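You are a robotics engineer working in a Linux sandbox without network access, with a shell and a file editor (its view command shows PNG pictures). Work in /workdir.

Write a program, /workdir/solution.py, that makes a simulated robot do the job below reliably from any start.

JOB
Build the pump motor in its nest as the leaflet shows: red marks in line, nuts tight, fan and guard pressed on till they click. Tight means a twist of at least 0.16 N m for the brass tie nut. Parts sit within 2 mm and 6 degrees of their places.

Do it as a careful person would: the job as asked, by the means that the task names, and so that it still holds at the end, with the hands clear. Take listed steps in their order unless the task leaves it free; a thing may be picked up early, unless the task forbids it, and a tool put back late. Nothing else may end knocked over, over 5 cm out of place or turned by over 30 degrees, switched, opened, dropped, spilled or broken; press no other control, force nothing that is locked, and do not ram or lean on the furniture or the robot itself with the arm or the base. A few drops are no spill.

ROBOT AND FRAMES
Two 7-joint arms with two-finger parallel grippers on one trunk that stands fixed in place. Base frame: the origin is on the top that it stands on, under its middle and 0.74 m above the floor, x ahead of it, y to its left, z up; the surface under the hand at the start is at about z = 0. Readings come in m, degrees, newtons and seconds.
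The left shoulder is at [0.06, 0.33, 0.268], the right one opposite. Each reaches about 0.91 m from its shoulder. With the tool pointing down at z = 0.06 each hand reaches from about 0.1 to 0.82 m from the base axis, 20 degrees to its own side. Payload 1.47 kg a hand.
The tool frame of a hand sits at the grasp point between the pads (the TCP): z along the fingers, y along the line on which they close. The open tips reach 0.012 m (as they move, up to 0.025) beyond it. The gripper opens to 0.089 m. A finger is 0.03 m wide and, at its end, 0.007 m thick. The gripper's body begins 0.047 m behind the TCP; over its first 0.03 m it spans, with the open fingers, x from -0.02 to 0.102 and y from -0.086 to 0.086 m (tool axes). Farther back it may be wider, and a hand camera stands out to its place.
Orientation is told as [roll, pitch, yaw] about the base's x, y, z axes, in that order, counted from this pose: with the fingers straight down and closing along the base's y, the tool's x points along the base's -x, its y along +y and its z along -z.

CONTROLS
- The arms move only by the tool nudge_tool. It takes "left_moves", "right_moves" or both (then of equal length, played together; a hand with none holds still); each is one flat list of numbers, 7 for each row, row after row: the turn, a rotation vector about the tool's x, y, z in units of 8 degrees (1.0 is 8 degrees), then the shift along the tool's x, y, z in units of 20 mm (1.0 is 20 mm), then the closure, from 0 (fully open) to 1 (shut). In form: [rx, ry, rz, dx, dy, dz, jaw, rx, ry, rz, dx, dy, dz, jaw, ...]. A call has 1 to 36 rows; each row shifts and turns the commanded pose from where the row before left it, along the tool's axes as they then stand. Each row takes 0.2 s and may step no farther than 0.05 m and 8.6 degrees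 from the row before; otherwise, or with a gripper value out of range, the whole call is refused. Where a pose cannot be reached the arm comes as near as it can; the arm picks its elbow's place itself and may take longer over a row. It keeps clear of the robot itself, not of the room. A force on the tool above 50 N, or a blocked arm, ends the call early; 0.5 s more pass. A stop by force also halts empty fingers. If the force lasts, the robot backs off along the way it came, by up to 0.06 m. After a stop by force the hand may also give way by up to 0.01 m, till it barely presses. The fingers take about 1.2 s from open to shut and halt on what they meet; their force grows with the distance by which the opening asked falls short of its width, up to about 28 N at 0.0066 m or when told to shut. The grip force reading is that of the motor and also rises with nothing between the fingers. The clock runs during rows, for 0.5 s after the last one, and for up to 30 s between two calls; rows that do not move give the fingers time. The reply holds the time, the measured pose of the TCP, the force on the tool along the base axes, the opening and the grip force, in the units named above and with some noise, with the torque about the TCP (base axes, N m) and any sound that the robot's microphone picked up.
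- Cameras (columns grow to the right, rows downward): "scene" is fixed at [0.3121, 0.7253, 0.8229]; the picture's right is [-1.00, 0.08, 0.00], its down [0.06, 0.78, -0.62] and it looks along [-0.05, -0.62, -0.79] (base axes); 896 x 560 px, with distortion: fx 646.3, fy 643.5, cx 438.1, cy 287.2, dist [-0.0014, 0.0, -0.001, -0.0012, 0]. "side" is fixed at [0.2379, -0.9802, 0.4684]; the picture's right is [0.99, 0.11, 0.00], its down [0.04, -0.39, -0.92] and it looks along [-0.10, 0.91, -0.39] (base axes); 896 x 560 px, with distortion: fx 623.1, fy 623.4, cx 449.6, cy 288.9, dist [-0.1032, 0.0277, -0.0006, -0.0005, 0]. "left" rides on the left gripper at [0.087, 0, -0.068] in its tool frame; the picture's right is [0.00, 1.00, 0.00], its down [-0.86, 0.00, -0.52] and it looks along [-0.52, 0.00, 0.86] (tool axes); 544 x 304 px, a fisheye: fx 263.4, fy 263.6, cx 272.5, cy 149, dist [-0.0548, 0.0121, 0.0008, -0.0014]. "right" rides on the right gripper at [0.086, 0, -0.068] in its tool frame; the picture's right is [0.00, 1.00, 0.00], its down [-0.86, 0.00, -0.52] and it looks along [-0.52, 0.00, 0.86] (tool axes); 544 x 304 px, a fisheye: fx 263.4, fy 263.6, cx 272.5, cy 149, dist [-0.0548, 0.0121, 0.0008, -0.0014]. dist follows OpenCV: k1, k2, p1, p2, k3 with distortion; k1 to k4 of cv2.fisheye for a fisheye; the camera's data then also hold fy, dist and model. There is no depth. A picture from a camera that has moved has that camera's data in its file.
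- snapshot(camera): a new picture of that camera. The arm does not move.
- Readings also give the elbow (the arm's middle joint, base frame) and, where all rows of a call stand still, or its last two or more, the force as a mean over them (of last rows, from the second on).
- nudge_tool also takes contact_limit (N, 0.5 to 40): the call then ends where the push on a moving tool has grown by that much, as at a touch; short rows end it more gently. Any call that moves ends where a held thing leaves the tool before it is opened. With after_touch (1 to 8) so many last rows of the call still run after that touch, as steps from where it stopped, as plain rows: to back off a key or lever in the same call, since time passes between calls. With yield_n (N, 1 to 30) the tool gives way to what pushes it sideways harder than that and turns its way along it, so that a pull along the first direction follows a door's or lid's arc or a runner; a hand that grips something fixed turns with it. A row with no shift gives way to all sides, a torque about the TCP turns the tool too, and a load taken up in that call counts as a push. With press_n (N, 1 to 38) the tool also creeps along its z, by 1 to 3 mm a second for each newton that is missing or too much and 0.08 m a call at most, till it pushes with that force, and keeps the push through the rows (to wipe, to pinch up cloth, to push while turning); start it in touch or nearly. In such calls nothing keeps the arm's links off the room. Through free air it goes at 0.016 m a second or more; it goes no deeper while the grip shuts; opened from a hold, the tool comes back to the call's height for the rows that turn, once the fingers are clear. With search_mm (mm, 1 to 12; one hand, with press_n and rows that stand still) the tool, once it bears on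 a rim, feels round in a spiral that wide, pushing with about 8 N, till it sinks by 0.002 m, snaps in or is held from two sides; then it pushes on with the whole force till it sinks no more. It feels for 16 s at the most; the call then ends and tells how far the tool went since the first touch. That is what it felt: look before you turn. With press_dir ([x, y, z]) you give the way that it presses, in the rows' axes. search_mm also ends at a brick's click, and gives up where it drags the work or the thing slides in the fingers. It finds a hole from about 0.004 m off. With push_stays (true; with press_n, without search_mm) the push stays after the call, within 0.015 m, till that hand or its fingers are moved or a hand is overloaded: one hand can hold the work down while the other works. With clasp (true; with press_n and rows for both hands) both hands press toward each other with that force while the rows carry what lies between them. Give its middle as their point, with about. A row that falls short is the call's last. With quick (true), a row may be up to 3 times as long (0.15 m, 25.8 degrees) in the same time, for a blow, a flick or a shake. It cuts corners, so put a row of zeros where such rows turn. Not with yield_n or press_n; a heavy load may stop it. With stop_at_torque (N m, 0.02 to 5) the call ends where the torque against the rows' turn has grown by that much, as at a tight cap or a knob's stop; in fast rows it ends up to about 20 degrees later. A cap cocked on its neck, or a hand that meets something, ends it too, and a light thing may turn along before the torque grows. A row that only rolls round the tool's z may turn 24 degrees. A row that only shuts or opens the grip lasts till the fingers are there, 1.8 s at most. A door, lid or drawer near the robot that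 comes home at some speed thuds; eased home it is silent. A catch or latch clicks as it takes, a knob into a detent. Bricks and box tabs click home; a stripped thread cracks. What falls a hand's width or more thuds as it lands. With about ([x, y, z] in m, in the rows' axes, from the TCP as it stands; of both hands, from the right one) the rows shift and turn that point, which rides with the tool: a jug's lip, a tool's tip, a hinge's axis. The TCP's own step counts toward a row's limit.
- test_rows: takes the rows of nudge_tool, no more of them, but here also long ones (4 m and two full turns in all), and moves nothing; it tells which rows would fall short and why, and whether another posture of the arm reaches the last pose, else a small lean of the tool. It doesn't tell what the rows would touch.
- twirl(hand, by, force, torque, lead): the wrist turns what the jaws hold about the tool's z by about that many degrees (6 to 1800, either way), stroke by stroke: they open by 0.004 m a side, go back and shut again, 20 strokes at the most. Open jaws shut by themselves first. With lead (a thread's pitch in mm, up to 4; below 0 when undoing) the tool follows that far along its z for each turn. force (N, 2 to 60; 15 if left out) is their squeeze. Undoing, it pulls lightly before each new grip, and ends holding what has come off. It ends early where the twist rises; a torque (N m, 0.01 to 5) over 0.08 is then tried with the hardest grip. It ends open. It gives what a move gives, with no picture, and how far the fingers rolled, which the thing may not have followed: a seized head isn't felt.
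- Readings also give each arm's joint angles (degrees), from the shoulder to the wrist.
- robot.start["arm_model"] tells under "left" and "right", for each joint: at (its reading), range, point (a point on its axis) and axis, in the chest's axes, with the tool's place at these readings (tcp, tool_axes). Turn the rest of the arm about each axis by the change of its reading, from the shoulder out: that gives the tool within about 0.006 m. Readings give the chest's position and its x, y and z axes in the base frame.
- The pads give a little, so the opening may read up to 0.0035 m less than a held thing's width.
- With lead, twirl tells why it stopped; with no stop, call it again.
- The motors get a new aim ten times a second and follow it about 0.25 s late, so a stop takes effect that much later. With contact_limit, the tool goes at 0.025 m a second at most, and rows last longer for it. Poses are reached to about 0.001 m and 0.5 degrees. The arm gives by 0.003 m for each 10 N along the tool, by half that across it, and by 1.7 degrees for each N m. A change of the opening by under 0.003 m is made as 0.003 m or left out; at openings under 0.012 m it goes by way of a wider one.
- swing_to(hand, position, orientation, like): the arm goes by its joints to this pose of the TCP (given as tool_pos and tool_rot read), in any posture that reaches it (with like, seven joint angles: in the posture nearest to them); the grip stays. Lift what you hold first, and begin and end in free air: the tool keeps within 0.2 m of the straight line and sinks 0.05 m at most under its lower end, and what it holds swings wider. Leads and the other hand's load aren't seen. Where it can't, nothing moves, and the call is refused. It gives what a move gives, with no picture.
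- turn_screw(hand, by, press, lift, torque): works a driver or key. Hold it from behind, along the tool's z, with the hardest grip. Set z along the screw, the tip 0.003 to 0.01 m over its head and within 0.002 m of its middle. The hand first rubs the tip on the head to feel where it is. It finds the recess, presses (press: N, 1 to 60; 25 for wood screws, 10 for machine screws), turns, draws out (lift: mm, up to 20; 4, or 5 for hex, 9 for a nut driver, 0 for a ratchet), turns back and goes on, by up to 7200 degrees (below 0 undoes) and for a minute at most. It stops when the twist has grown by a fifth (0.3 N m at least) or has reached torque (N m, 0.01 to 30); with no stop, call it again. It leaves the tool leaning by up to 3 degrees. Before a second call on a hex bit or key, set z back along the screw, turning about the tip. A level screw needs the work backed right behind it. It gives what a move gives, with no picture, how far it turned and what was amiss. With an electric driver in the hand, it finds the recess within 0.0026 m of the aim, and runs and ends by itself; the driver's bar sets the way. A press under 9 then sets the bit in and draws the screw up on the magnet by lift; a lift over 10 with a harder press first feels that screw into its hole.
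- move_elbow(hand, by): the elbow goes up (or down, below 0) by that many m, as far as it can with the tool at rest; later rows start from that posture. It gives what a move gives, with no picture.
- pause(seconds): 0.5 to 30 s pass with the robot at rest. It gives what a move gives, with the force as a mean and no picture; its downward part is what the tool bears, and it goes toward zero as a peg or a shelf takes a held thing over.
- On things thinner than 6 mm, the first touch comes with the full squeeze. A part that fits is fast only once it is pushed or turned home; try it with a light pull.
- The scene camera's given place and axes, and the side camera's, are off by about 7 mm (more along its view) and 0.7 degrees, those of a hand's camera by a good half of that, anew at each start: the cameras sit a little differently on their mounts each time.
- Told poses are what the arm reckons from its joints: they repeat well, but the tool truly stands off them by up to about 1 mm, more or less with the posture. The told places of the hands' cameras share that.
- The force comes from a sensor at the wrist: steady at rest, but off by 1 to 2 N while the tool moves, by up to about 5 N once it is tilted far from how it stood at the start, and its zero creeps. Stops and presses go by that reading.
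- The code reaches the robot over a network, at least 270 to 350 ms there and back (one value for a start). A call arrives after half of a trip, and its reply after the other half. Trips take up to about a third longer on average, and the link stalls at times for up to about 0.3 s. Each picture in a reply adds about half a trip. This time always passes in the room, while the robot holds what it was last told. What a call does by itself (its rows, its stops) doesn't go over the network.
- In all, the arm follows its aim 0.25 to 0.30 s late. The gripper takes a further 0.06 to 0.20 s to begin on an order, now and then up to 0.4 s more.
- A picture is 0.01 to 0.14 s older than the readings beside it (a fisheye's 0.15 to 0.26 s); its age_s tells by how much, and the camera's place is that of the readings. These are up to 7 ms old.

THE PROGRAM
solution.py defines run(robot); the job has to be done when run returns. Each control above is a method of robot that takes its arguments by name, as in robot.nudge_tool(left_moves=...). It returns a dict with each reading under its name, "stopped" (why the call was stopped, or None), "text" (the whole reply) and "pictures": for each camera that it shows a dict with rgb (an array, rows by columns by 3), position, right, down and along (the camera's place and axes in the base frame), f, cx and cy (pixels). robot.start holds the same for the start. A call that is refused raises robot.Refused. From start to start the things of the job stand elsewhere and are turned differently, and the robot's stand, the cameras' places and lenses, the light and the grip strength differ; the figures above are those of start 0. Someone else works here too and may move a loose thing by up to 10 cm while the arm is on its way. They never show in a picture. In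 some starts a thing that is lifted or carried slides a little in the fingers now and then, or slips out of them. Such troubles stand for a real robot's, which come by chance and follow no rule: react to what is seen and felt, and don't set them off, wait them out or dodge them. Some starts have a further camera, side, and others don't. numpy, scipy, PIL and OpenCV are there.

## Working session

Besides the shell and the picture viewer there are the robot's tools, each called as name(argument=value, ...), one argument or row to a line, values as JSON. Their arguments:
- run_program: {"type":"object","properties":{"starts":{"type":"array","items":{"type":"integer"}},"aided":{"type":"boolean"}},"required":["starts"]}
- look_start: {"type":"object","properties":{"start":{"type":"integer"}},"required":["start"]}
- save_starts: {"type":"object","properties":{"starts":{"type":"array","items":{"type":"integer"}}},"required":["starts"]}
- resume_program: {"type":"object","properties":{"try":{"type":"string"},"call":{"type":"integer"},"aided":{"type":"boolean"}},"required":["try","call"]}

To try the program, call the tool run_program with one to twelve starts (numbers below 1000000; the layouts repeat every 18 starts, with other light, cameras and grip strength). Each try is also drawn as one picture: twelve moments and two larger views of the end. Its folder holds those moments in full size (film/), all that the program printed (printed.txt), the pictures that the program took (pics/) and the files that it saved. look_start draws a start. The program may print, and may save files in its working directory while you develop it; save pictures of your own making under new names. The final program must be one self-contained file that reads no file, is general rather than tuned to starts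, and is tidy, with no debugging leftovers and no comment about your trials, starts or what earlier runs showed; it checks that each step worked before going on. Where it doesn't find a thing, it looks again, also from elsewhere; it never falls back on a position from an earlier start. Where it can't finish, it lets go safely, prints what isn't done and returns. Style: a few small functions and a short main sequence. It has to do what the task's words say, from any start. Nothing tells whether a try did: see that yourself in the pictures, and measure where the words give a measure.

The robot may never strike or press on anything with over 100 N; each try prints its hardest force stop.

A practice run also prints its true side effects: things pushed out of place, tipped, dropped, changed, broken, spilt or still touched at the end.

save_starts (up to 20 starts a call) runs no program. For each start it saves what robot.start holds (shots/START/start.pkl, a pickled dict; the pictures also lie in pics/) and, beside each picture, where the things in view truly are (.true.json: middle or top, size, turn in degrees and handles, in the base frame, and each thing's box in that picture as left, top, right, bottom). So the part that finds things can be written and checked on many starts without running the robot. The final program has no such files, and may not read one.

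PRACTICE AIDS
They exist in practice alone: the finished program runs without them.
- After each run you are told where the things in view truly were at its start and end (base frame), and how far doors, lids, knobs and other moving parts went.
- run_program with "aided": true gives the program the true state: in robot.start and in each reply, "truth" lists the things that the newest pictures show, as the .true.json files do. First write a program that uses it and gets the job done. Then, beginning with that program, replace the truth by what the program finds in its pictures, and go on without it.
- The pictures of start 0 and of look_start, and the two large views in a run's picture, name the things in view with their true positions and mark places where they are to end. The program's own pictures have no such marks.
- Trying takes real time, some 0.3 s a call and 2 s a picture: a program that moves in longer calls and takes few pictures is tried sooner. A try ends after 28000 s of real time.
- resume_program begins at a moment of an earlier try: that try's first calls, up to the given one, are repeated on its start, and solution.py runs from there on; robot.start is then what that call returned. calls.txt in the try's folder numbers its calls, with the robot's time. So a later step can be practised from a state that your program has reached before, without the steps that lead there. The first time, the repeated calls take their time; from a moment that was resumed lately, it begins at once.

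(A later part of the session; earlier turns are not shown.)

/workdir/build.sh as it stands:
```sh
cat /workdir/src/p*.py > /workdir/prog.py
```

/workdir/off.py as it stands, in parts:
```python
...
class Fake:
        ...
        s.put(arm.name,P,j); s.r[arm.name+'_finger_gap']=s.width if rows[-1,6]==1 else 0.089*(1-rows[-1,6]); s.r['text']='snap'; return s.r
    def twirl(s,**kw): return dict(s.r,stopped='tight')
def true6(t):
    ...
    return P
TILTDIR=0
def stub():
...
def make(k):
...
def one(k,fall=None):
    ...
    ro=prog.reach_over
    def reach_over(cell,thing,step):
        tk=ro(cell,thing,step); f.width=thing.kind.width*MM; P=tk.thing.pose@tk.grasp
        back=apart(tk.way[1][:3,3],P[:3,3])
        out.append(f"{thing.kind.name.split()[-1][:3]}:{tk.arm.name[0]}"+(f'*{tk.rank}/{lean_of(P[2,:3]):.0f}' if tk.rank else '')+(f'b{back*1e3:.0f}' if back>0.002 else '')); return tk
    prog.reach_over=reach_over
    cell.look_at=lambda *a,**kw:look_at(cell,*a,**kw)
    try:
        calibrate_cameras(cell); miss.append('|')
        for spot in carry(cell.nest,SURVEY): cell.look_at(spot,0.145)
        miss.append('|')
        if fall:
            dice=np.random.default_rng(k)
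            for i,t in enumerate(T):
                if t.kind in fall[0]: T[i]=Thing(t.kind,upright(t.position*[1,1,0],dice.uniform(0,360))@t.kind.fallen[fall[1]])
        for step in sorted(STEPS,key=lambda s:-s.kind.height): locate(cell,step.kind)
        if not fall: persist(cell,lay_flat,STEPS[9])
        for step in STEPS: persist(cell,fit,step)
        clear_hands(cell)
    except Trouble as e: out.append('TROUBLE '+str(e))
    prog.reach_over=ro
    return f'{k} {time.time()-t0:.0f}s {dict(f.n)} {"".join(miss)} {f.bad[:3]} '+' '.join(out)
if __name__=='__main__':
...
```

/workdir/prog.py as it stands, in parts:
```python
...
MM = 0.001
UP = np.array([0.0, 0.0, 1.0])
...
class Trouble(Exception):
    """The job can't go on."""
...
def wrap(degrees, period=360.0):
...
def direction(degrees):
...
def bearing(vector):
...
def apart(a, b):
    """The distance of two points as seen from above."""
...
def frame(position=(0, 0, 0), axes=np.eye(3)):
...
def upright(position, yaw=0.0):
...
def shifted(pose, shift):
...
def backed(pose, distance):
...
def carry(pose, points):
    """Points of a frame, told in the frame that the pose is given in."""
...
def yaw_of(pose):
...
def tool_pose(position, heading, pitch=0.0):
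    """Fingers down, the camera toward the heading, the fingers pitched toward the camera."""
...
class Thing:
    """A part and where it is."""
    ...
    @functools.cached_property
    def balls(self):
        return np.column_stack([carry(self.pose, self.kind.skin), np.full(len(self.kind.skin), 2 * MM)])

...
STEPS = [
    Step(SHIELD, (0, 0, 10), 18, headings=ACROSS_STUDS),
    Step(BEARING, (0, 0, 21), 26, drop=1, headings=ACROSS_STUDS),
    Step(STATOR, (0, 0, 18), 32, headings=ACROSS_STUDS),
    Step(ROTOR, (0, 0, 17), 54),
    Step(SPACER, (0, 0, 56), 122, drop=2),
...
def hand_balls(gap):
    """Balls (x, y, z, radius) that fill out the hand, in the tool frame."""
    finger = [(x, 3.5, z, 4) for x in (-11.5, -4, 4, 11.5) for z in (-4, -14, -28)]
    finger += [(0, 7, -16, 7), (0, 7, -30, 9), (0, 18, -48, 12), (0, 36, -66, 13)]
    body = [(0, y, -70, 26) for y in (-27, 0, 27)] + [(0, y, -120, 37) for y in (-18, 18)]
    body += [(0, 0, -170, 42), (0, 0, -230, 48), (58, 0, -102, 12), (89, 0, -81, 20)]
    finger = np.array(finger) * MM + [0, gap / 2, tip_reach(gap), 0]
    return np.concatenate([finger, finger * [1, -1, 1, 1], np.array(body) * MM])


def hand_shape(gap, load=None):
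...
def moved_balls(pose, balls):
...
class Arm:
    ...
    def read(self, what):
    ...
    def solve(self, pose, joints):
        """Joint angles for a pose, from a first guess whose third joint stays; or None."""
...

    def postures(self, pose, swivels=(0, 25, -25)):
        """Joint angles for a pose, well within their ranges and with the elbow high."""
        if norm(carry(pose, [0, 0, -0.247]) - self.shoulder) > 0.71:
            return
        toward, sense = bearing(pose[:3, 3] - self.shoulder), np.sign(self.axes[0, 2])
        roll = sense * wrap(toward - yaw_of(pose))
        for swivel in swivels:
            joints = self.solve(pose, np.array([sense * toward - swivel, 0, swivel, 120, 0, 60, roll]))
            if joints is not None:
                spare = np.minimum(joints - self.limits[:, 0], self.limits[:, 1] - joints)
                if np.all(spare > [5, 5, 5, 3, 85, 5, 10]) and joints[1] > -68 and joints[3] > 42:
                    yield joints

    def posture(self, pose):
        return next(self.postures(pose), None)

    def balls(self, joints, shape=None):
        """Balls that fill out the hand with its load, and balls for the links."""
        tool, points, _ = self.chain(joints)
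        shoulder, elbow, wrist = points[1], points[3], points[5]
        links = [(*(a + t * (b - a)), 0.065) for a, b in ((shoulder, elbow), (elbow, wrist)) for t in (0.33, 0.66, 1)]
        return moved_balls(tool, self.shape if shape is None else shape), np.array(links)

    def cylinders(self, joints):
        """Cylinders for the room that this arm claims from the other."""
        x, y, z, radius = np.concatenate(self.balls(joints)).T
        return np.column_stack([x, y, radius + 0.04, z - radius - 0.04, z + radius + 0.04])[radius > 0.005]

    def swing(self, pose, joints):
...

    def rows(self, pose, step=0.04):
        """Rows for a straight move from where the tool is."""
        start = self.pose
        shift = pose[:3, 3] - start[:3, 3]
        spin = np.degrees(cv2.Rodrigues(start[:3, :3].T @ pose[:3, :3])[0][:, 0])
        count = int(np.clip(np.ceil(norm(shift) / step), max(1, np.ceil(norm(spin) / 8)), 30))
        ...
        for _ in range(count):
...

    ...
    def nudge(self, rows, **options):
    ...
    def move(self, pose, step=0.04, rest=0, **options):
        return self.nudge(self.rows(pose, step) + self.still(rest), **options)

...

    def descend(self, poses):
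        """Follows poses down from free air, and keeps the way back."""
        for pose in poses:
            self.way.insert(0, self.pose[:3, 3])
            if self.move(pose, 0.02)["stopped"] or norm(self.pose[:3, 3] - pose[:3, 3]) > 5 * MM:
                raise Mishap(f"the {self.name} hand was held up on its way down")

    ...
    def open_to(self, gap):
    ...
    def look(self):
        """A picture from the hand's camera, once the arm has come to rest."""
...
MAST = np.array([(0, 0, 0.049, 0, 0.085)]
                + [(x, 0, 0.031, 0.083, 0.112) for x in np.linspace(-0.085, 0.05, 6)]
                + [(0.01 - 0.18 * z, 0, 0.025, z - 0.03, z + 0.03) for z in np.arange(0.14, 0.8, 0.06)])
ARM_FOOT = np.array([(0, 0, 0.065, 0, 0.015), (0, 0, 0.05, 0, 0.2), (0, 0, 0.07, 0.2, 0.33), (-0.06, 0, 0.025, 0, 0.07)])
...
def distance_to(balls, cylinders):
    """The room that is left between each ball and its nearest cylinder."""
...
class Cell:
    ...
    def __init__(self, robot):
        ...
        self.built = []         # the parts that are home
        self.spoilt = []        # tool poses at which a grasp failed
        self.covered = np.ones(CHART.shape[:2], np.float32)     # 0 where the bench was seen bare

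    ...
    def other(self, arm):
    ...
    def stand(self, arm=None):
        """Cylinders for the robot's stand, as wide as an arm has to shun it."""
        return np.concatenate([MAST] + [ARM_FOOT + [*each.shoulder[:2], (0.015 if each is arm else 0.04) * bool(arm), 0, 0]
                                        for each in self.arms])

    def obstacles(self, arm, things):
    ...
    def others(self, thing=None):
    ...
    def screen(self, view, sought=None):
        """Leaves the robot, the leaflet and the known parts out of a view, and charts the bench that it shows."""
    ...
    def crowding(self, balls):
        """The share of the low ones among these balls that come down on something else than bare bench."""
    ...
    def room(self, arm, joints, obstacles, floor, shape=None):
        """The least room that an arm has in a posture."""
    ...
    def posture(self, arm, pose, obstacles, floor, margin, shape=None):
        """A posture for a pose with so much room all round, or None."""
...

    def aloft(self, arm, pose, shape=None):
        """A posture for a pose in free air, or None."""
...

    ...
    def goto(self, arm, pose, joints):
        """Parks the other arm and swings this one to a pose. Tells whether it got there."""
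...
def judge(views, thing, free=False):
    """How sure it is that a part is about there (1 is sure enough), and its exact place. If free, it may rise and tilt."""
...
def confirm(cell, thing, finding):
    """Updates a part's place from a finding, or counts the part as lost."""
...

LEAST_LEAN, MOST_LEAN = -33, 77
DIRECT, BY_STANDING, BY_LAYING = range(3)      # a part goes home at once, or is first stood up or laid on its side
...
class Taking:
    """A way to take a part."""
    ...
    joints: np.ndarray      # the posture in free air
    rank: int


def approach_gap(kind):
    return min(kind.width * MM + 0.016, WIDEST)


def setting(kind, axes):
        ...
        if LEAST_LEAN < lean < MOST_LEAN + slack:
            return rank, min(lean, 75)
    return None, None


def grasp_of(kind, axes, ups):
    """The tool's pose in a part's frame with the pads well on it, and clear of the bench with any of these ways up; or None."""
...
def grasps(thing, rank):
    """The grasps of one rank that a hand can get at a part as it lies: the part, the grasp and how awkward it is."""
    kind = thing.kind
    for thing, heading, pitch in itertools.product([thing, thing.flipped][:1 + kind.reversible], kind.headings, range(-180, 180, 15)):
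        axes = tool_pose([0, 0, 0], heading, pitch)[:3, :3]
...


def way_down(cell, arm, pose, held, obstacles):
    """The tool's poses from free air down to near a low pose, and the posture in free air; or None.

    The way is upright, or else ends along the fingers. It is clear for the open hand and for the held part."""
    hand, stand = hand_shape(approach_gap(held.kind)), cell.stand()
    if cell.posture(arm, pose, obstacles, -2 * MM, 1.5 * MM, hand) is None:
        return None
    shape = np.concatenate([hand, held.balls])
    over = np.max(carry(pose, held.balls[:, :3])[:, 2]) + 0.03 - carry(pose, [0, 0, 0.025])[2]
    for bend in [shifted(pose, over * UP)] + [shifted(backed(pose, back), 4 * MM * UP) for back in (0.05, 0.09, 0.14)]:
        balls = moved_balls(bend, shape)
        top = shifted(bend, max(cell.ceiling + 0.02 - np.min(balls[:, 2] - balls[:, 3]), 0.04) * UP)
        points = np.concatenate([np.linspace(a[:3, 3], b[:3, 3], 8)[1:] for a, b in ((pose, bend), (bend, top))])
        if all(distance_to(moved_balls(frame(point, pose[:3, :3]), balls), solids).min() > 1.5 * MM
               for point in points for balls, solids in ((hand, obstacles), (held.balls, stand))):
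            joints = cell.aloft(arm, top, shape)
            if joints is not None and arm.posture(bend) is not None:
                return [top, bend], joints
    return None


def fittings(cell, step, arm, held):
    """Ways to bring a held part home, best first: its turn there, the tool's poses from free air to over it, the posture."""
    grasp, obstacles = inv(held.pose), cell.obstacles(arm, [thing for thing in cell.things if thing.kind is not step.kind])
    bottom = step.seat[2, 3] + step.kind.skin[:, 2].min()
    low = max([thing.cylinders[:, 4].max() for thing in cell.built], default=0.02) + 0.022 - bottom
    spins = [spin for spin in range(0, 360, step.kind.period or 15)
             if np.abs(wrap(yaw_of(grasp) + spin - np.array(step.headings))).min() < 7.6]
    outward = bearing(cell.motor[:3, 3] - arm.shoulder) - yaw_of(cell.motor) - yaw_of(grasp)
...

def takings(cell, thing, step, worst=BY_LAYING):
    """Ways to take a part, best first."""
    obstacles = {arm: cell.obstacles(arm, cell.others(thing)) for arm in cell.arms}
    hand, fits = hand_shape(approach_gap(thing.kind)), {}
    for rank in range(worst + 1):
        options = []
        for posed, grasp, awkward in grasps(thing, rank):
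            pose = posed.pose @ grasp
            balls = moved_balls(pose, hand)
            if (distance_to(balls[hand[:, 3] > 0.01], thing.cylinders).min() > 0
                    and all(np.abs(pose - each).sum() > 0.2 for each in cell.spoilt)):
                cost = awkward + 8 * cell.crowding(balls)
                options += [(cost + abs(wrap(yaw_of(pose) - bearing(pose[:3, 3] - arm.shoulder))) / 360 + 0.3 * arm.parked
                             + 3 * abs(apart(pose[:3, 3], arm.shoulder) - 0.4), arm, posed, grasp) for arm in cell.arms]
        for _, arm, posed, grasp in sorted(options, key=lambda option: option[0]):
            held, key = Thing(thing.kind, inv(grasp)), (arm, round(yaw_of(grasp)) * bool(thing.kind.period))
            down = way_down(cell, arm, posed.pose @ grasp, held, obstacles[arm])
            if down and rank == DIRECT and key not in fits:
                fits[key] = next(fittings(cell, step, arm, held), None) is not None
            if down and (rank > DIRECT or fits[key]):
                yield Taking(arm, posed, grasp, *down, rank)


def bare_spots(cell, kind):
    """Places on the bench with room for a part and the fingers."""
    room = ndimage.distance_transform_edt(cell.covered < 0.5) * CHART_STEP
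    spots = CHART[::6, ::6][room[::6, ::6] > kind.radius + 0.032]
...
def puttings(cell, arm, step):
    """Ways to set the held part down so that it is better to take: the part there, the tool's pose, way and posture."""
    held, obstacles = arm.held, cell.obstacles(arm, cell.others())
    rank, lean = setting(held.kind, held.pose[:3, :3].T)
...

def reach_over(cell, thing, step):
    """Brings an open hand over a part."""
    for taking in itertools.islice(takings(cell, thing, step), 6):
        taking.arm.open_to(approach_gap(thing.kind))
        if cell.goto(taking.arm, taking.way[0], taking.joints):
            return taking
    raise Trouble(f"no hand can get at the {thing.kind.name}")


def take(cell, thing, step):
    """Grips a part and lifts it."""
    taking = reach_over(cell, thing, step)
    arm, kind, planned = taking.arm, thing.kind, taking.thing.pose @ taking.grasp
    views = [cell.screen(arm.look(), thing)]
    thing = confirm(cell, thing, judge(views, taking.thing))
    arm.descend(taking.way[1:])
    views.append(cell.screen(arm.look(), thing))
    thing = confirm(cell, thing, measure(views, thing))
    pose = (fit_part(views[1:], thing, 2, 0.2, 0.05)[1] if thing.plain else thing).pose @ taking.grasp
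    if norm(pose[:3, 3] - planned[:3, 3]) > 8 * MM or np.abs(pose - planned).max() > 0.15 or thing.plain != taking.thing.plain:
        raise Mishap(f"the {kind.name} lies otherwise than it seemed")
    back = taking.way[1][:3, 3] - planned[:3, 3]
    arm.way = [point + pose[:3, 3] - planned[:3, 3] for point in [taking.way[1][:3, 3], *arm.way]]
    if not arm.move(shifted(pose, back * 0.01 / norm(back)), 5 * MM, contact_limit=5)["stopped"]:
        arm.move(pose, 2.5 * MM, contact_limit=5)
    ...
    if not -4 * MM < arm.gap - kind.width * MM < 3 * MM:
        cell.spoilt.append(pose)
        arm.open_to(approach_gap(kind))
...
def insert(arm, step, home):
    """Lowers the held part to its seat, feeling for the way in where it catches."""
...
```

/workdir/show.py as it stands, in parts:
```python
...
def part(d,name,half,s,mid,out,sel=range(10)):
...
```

View /workdir/v/a.png

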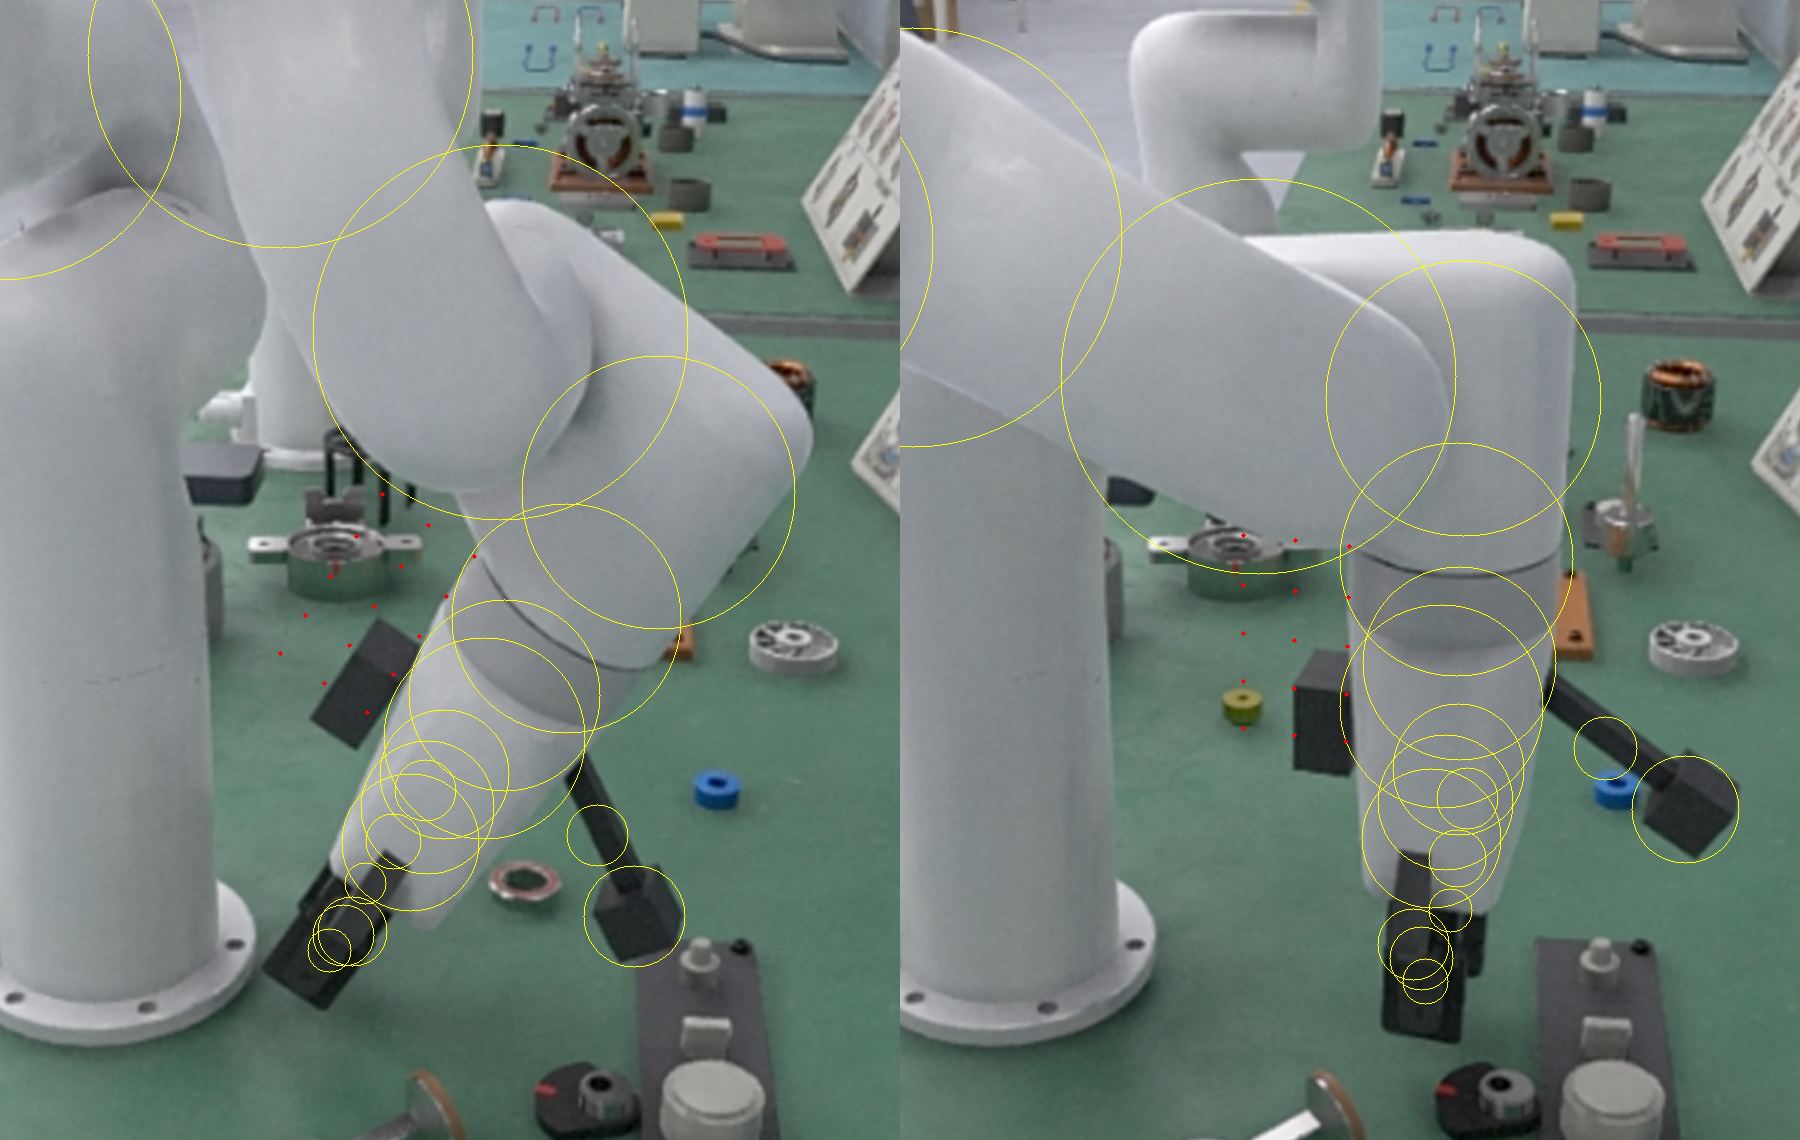

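```bash
cd /workdir
cat > /tmp/ed.py <<'EOF'
def sub(f,a,b):
    f='/workdir/src/'+[x for x in __import__('os').listdir('/workdir/src') if x.startswith(f)][0]
    s=open(f).read(); assert s.count(a)==1,(f,s.count(a),a); open(f,'w').write(s.replace(a,b,1))
def between(f,a,b,new):
    f='/workdir/src/'+[x for x in __import__('os').listdir('/workdir/src') if x.startswith(f)][0]
    s=open(f).read(); i=s.index(a); j=s.index(b,i) if b else len(s); open(f,'w').write(s[:i]+new+s[j:])
EOF
cp /tmp/ed.py ed.py
python - <<'EOF'
from ed import *
between('p4','    def postures(','    def balls(','''    def posture(self, pose):
        """Joint angles for a pose, well within their ranges and with the elbow high; or None."""
        if norm(carry(pose, [0, 0, -0.247]) - self.shoulder) > 0.71:
            return None
        toward, sense = bearing(pose[:3, 3] - self.shoulder), np.sign(self.axes[0, 2])
        roll = sense * wrap(toward - yaw_of(pose))
        for swivel in (0, 25, -25, 50, -50) if pose[2, 3] < 0.1 else (0, 25, -25):
            joints = self.solve(pose, np.array([sense * toward - swivel, 0, swivel, 120, 0, 60, roll]))
            if joints is not None:
                spare = np.minimum(joints - self.limits[:, 0], self.limits[:, 1] - joints)
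                if np.all(spare > [5, 5, 5, 0.5, 75, 5, 10]) and joints[1] > -68 and joints[3] > 42:
                    return joints
        return None

''')
sub('p4','(58, 0, -102, 12), (89, 0, -81, 20)]','(58, 0, -102, 12), (89, 0, -81, 20), (-48, 0, -91, 17), (-48, 0, -110, 17)]')
sub('p4','''    def rows(self, pose, step=0.04):
        """Rows for a straight move from where the tool is."""
        start = self.pose
''','''    def rows(self, start, pose, step):
        """Rows for a straight move."""
''')
sub('p4','self.nudge(self.rows(pose, step) +','self.nudge(self.rows(self.pose, pose, step) +')
sub('p4','''    def descend(self, poses):''','''    def can_follow(self, poses):
        rows = [value for start, end in itertools.pairwise([self.pose, *poses]) for value in self.rows(start, end, 0.03)]
        return "fall short" not in self.cell.robot.test_rows(**{f"{self.name}_moves": rows})["text"]

    def descend(self, poses):''')
sub('p4','self.move(pose, 0.02)["stopped"] or','self.move(pose, 5 * MM, contact_limit=10)["stopped"] or')
sub('p5','''        """Cylinders for the robot's stand, as wide as an arm has to shun it."""
        return np.concatenate([MAST] + [ARM_FOOT + [*each.shoulder[:2], (0.015 if each is arm else 0.04) * bool(arm), 0, 0]
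                                        for each in self.arms])
''','''        """Cylinders for the robot's stand; if an arm is named, as wide as it has to shun the stand in a swing."""
        return np.concatenate([MAST] + [ARM_FOOT + [*each.shoulder[:2], (0.015 if each is arm else 0.04) * bool(arm), 0, 0]
                                        for each in self.arms])
''')
sub('p7','LEAST_LEAN, MOST_LEAN = -33, 77','LEAST_LEAN, MOST_LEAN = -43, 63')
sub('p7','return rank, min(lean, 75)','return rank, min(lean, 60)')
sub('p7','range(-180, 180, 15)):','range(-180, 180, 10)):')
between('p7','def way_down(','def fittings(','''def way_down(cell, arm, pose, held, obstacles):
    """The tool's poses from free air down to near a low pose, and the posture in free air; or None.

    The way is upright, or else ends along the fingers. It is clear for the open hand and for the held part."""
    hand, stand = hand_shape(approach_gap(held.kind)), cell.stand()
    if distance_to(moved_balls(pose, hand), obstacles).min() < 1.5 * MM or not cell.reaches(arm, pose, hand):
        return None
    shape = np.concatenate([hand, held.balls])
    over = np.max(carry(pose, held.balls[:, :3])[:, 2]) + 0.03 - carry(pose, [0, 0, 0.025])[2]
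    bends = [shifted(pose, over * UP)] + [shifted(backed(pose, back), 4 * MM * UP) for back in (0.05, 0.09, 0.14)]
    for bend in bends:
        balls = moved_balls(bend, shape)
        high = shifted(bend, max(cell.ceiling + 0.02 - np.min(balls[:, 2] - balls[:, 3]), 0.04) * UP)
        points = np.concatenate([np.linspace(a[:3, 3], b[:3, 3], 8)[1:] for a, b in ((pose, bend), (bend, high))])
        if not (all(distance_to(moved_balls(frame(point, pose[:3, :3]), balls), solids).min() > 1.5 * MM
                    for point in points for balls, solids in ((hand, obstacles), (held.balls, stand)))
                and cell.reaches(arm, bend, hand) and cell.reaches(arm, high, hand)):
            continue
        post = min(stand, key=lambda cylinder: apart(cylinder, high[:3, 3]) - cylinder[2])
        for aside, askew in [(0, 0), *itertools.product((0.04, 0.08, 0.12), (0, 40, -40))]:
            top = shifted(high, aside * direction(bearing(high[:2, 3] - post[:2]) + askew))
            joints = cell.aloft(arm, top, shape)
            if joints is not None:
                return [top, high, bend], joints
    return None


''')
sub('p5','''    def aloft(self''','''    def reaches(self, arm, pose, shape):
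        """Whether an arm can creep to a pose, however near its own foot that is."""
        joints = arm.posture(pose)
        if joints is None:
            return False
        shunned = np.concatenate([MAST, ARM_FOOT + [*self.other(arm).shoulder[:2], 0, 0, 0]])
        return self.room(arm, joints, shunned, -5 * MM, shape) > 4 * MM

    def aloft(self''')
between('p7','def takings(','def bare_spots(','''def takings(cell, thing, step, worst=BY_LAYING):
    """Ways to take a part, best first. Grasps like those that have failed come late."""
    obstacles, hand, fits = cell.obstacles(None, cell.others(thing)), hand_shape(approach_gap(thing.kind)), {}
    for rank in range(worst + 1):
        options = []
        for posed, grasp, awkward in grasps(thing, rank):
            pose = posed.pose @ grasp
            balls, place = moved_balls(pose, hand), pose[:3, 3]
            if distance_to(balls[hand[:, 3] > 0.01], thing.cylinders).min() < 0:
                continue
            for arm in cell.arms:
                unlike = min((np.abs(pose - each).sum() for by, each in cell.spoilt
                              if by is arm and apart(place, each[:3, 3]) < 0.03), default=2)
                cost = (awkward + 8 * cell.crowding(balls) + abs(wrap(yaw_of(pose) - bearing(place - arm.shoulder))) / 360
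                        + 0.3 * arm.parked + 3 * abs(apart(place, arm.shoulder) - 0.4) - min(unlike, 2))
                options += [(cost, arm, posed, grasp)] * bool(unlike > 0.2)
        for _, arm, posed, grasp in sorted(options, key=lambda option: option[0]):
            held, key = Thing(thing.kind, inv(grasp)), (arm, round(yaw_of(grasp)) * bool(thing.kind.period))
            down = way_down(cell, arm, posed.pose @ grasp, held, obstacles)
            if down and rank == DIRECT and key not in fits:
                fits[key] = next(fittings(cell, step, arm, held), None) is not None
            if down and (rank > DIRECT or fits[key]):
                yield Taking(arm, posed, grasp, *down, rank)


''')
sub('p7','held, obstacles = arm.held, cell.obstacles(arm, cell.others())','held, obstacles = arm.held, cell.obstacles(None, cell.others())')
sub('p7','''    rank: int

''','''    rank: int

    @property
    def pose(self):
        return self.thing.pose @ self.grasp

''')
sub('p5','# tool poses at which a grasp failed','# arms and tool poses with which a grasp failed')
between('p8','def reach_over(','    thing = confirm(cell, thing, measure','''def reach_over(cell, thing, step):
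    """Brings an open hand to where it can go down to a part."""
    for _ in range(12):
        taking = next(takings(cell, thing, step), None)
        if taking is None:
            break
        taking.arm.open_to(approach_gap(thing.kind))
        if cell.goto(taking.arm, taking.way[0], taking.joints) and taking.arm.can_follow([*taking.way[1:], taking.pose]):
            return taking
        cell.spoilt.append((taking.arm, taking.pose))
    raise Trouble(f"no hand can get at the {thing.kind.name}")


def take(cell, thing, step):
    """Grips a part and lifts it."""
    taking = reach_over(cell, thing, step)
    arm, kind, planned, (_, high, bend) = taking.arm, thing.kind, taking.pose, taking.way
    arm.descend([high])
    views = [cell.screen(arm.look(), thing)]
    thing = confirm(cell, thing, judge(views, taking.thing))
    arm.descend([bend])
    views.append(cell.screen(arm.look(), thing))
''')
sub('p8','''    back = taking.way[1][:3, 3] - planned[:3, 3]
    arm.way = [point + pose[:3, 3] - planned[:3, 3] for point in [taking.way[1][:3, 3], *arm.way]]
''','''    back = bend[:3, 3] - planned[:3, 3]
    arm.way = [point + pose[:3, 3] - planned[:3, 3] for point in [bend[:3, 3], *arm.way]]
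''')
sub('p8','cell.spoilt.append(pose)','cell.spoilt.append((arm, pose))')
sub('p4','''        for pose in poses:
            self.way.insert(0''','''        for pose in poses:
            if norm(self.pose[:3, 3] - pose[:3, 3]) < 3 * MM:
                continue
            self.way.insert(0''')
s=open('off.py').read()
s=s.replace("    def twirl(","    def test_rows(s,**kw):\n        assert len(list(kw.values())[0])<=252\n        return dict(text='')\n    def twirl(").replace("back=apart(tk.way[1][:3,3],P[:3,3])","back=apart(tk.way[2][:3,3],P[:3,3]); side=apart(tk.way[0][:3,3],tk.way[1][:3,3])").replace("if back>0.002 else ''));","if back>0.002 else '')+(f's{side*1e3:.0f}' if side>0.002 else ''));")
open('off.py','w').write(s)
EOF
sh build.sh; time OMP_NUM_THREADS=1 python off.py 2>&1 | cut -c1-400
```

```text
Still running in the background as job /tmp/bash_jobs.1000/3f8e4e99575f (pid 5293).
```

```bash
cat /tmp/bash_jobs.1000/3f8e4e99575f/stdout; ps aux | grep off.py | head
```

```text
agent     5325  0.0  0.0   4320  2620 ?        S    10:38   0:00 grep off.py
```

```bash
kill -- -$(cat /tmp/bash_jobs.1000/3f8e4e99575f/pid); cd /workdir; python - <<'EOF'
s=open('off.py').read()
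s=s.replace("    try:\n        calibrate_cameras","    import signal,traceback\n    def alarm(*a): raise Trouble('TIMEOUT in '+'>'.join(x.name for x in traceback.extract_stack() if 'prog' in x.filename))\n    signal.signal(signal.SIGALRM,alarm); signal.alarm(LIMIT)\n    try:\n        calibrate_cameras").replace("    prog.reach_over=ro\n","    prog.reach_over=ro; signal.alarm(0)\n").replace("TILTDIR=0","TILTDIR=0; LIMIT=40")
open('off.py','w').write(s)
EOF
time OMP_NUM_THREADS=1 python off.py 2>&1 | cut -c1-400
```

```text
0 8s {'swing': 137, 'nudge': 267} || [('ik', array([0.166, 0.383, 0.031])), ('ik', array([0.166, 0.383, 0.031])), ('ik', array([ 0.164, -0.469,  0.039]))] shi:l bea:l sta:l rot:l spa:l*1/-20s40 spa:l cra:r nut:l nut:l*1/-20b31s120 nut:l bea:rs40 ecc:r bea:l rod:r*1/-20s40 rod:r col:r fan:r gua:rs80
1 7s {'swing': 123, 'nudge': 235} |X| [('ik', array([0.232, 0.218, 0.052])), ('ik', array([0.232, 0.218, 0.042])), ('ik', array([0.232, 0.218, 0.042]))] shi:l bea:l sta:l rot:l*1/10b9s80 rot:l spa:rs40 cra:l nut:r nut:r bea:r ecc:r bea:r rod:r col:r fan:l gua:l
2 17s {'swing': 157, 'nudge': 289} || [] shi:l*1/-10 shi:rs40 bea:l*1/0 bea:r sta:r rot:l*1/0 rot:l spa:l cra:r*1/-20s40 cra:r nut:r nut:r bea:r*1/10b9s80 bea:r ecc:r bea:r rod:l col:r fan:l gua:l
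3 13s {'swing': 149, 'nudge': 319} X|| [('ik', array([-0.034,  0.195,  0.029])), ('ik', array([-0.034,  0.195,  0.029]))] shi:l*1/0 shi:r bea:l*1/0 bea:r sta:l*1/0 sta:r rot:l spa:l cra:r nut:r*1/-10b24s40 nut:r nut:l*1/-30s40 nut:r bea:l ecc:r*1/10s80 ecc:r bea:l*1/-10s40 bea:l rod:ls40 col:l fan:l gua:l
4 10s {'swing': 176, 'nudge': 265} || [] ecc:l*1/-4 shi:l bea:l sta:rs40 rot:l spa:l*1/-30s40 spa:l cra:l nut:r nut:r bea:l ecc:l bea:l rod:r col:l*1/-10s80 col:l fan:l gua:rs40
5 14s {'swing': 155, 'nudge': 289} || [] shi:l*1/0 shi:r bea:l*1/0 bea:r sta:l*1/0 sta:r rot:l spa:l cra:l*1/-10 cra:l nut:l nut:l*1/0s80 nut:r bea:l ecc:ls80 bea:rs40 rod:r col:l fan:l gua:l
6 7s {'swing': 134, 'nudge': 252} || [('ik', array([ 0.203, -0.427,  0.047])), ('ik', array([ 0.203, -0.427,  0.037])), ('ik', array([ 0.203, -0.427,  0.037]))] shi:r bea:r sta:r rot:r spa:l cra:l*1/-10s40 cra:l nut:r nut:r bea:r ecc:r*1/-10s40 ecc:r bea:ls40 rod:r col:ls40 fan:l gua:l
7 9s {'swing': 143, 'nudge': 276} || [('ik', array([0.032, 0.123, 0.033])), ('ik', array([0.032, 0.123, 0.033]))] ecc:r*1/-36 shi:l bea:l*1/-10 bea:l sta:l rot:l*1/10b9 rot:ls120 spa:l cra:r nut:ls40 nut:r bea:r ecc:r bea:r rod:r col:l*1/-20b17s80 col:l fan:l gua:l
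8 7s {'swing': 129, 'nudge': 252} || [] shi:r*1/0s40 shi:l bea:l sta:l rot:l spa:l cra:r nut:r nut:l*1/10b24s80 nut:l bea:l ecc:r bea:l rod:r col:rs40 fan:rs40 gua:l
9 8s {'swing': 134, 'nudge': 248} |X| [] shi:r bea:r*1/10b16s80 bea:r sta:l rot:l spa:l cra:l nut:r nut:r bea:l*1/-10 bea:l ecc:l bea:l rod:r col:r fan:rs40 gua:r
10 10s {'swing': 139, 'nudge': 252} || [('ik', array([0.147, 0.265, 0.039])), ('ik', array([0.147, 0.265, 0.029])), ('ik', array([0.147, 0.265, 0.029]))] shi:l bea:l sta:l rot:l spa:r*1/-20s40 spa:r cra:r nut:r nut:r bea:ls40 ecc:r bea:ls40 rod:r col:r fan:l*1/-30s40 fan:l gua:r
11 16s {'swing': 204, 'nudge': 354} X|XX| [('ik', array([0.003, 0.48 , 0.034])), ('ik', array([0.003, 0.48 , 0.024])), ('ik', array([0.003, 0.48 , 0.024]))] shi:l*1/-10 shi:r bea:r sta:l*1/0 sta:r rot:l*1/0 rot:r spa:l*1/-20 spa:r cra:r nut:r nut:r*1/-20b31s80 nut:r bea:l*1/0 bea:r ecc:r*1/10s40 ecc:r bea:r rod:l*1/0 rod:r col:r fan:l*1/0 fan:r gua:r*1/10s40 gua:r
12 8s {'swing': 139, 'nudge': 246} |X| [] shi:l bea:l sta:r*1/10b9s80 sta:l rot:l spa:l cra:r*1/-10 cra:r nut:l nut:r bea:r ecc:r bea:r rod:r col:r fan:r gua:r
13 12s {'swing': 141, 'nudge': 274} || [] shi:l*1/0 shi:r bea:r sta:l*1/0 sta:r rot:r spa:r*1/20s80 spa:r cra:r nut:rs80 nut:r bea:l ecc:l bea:l*1/-40b58 bea:l rod:r col:l fan:l gua:l
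14 5s {'swing': 79} X|X| [] TROUBLE no hand can get at the end shield
15 41s {'swing': 101, 'nudge': 127} XX|X| [] shi:l bea:l sta:l rot:l spa:l cra:r*1/0 cra:l nut:r nut:r*1/-30s40 TROUBLE TIMEOUT in persist>free_hands>set_aside>puttings>takings>way_down>shifted
16 18s {'swing': 173, 'nudge': 293} || [] ecc:l*1/0 shi:l bea:l*1/-10 bea:l sta:r*1/0s40 sta:l rot:r*1/10s40 rot:r spa:l*1/20b48s40 spa:l cra:r nut:r nut:r bea:r ecc:r bea:r rod:r col:r fan:ls80 gua:ls40
17 4s {'swing': 75} || [] TROUBLE no hand can get at the end shield
real	1m56.035s
user	3m32.677s
sys	0m0.408s
```

```bash
cd /workdir; cat > /tmp/t2.py <<'EOF'
import sys; sys.path.insert(0,'/workdir')
from off import *
for k in range(18):
    f,cell,T=make(k); cell.motor=cell.nest@upright([0,0,0],-90); out=[]
    for step in STEPS:
        s=''
        for arm in cell.arms:
            n=0
            for h in (step.kind.headings if step.kind.period==360 and len(step.kind.headings)<3 else step.kind.headings[:1]):
                g=grasp_of(step.kind,tool_pose([0,0,0],h)[:3,:3],[]); n+=len(list(fittings(cell,step,arm,Thing(step.kind,inv(g)))))
            s+=arm.name[0]*bool(n)
        out.append(s or '--'); cell.built.append(Thing(step.kind,cell.motor@step.seat))
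    print(k,cell.nest[:2,3].round(3),round(yaw_of(cell.nest)),' '.join(out))
EOF
OMP_NUM_THREADS=1 python /tmp/t2.py
```

```text
0 [0.275 0.045] 0 lr lr lr lr lr lr lr lr lr lr lr lr lr lr lr
1 [ 0.255 -0.16 ] 0 l l l lr lr lr lr lr lr lr lr lr lr lr lr
2 [0.285 0.205] -45 r r r lr lr lr lr r lr lr lr lr lr lr lr
3 [0.28 0.2 ] -45 r r r lr lr lr lr r lr lr lr lr lr lr lr
4 [0.215 0.09 ] 0 lr lr lr lr lr lr lr lr lr lr lr lr lr lr lr
5 [0.26 0.22] -45 r r r lr lr lr lr r lr lr lr lr lr lr lr
6 [ 0.255 -0.115] 0 lr lr lr lr lr lr lr lr lr lr lr lr lr lr lr
7 [ 0.26  -0.155] 0 l l l lr lr lr lr lr lr lr lr lr lr lr lr
8 [ 0.27 -0.16] 0 l l lr lr lr lr lr lr lr lr lr lr lr lr lr
9 [0.255 0.035] 0 lr lr lr lr lr lr lr lr lr lr lr lr lr lr lr
10 [ 0.29  -0.195] 45 l l l lr lr lr lr lr lr lr lr lr lr lr lr
11 [0.21  0.195] 0 r r r r r r lr r r -- r r r r lr
12 [ 0.245 -0.16 ] 0 l l l lr lr lr lr lr lr lr lr lr lr lr lr
13 [0.285 0.195] -45 r r r lr lr lr lr r lr lr lr lr lr lr lr
14 [0.205 0.185] 0 r r r r r r lr r r r r r r lr lr
15 [ 0.21  -0.215] 0 l l l l l l lr -- l l l l l l lr
16 [ 0.3  -0.21] 45 l l l lr lr lr lr lr lr lr lr lr lr lr lr
17 [ 0.25 -0.07] 0 lr lr lr lr lr lr lr lr lr lr lr lr lr lr lr
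```

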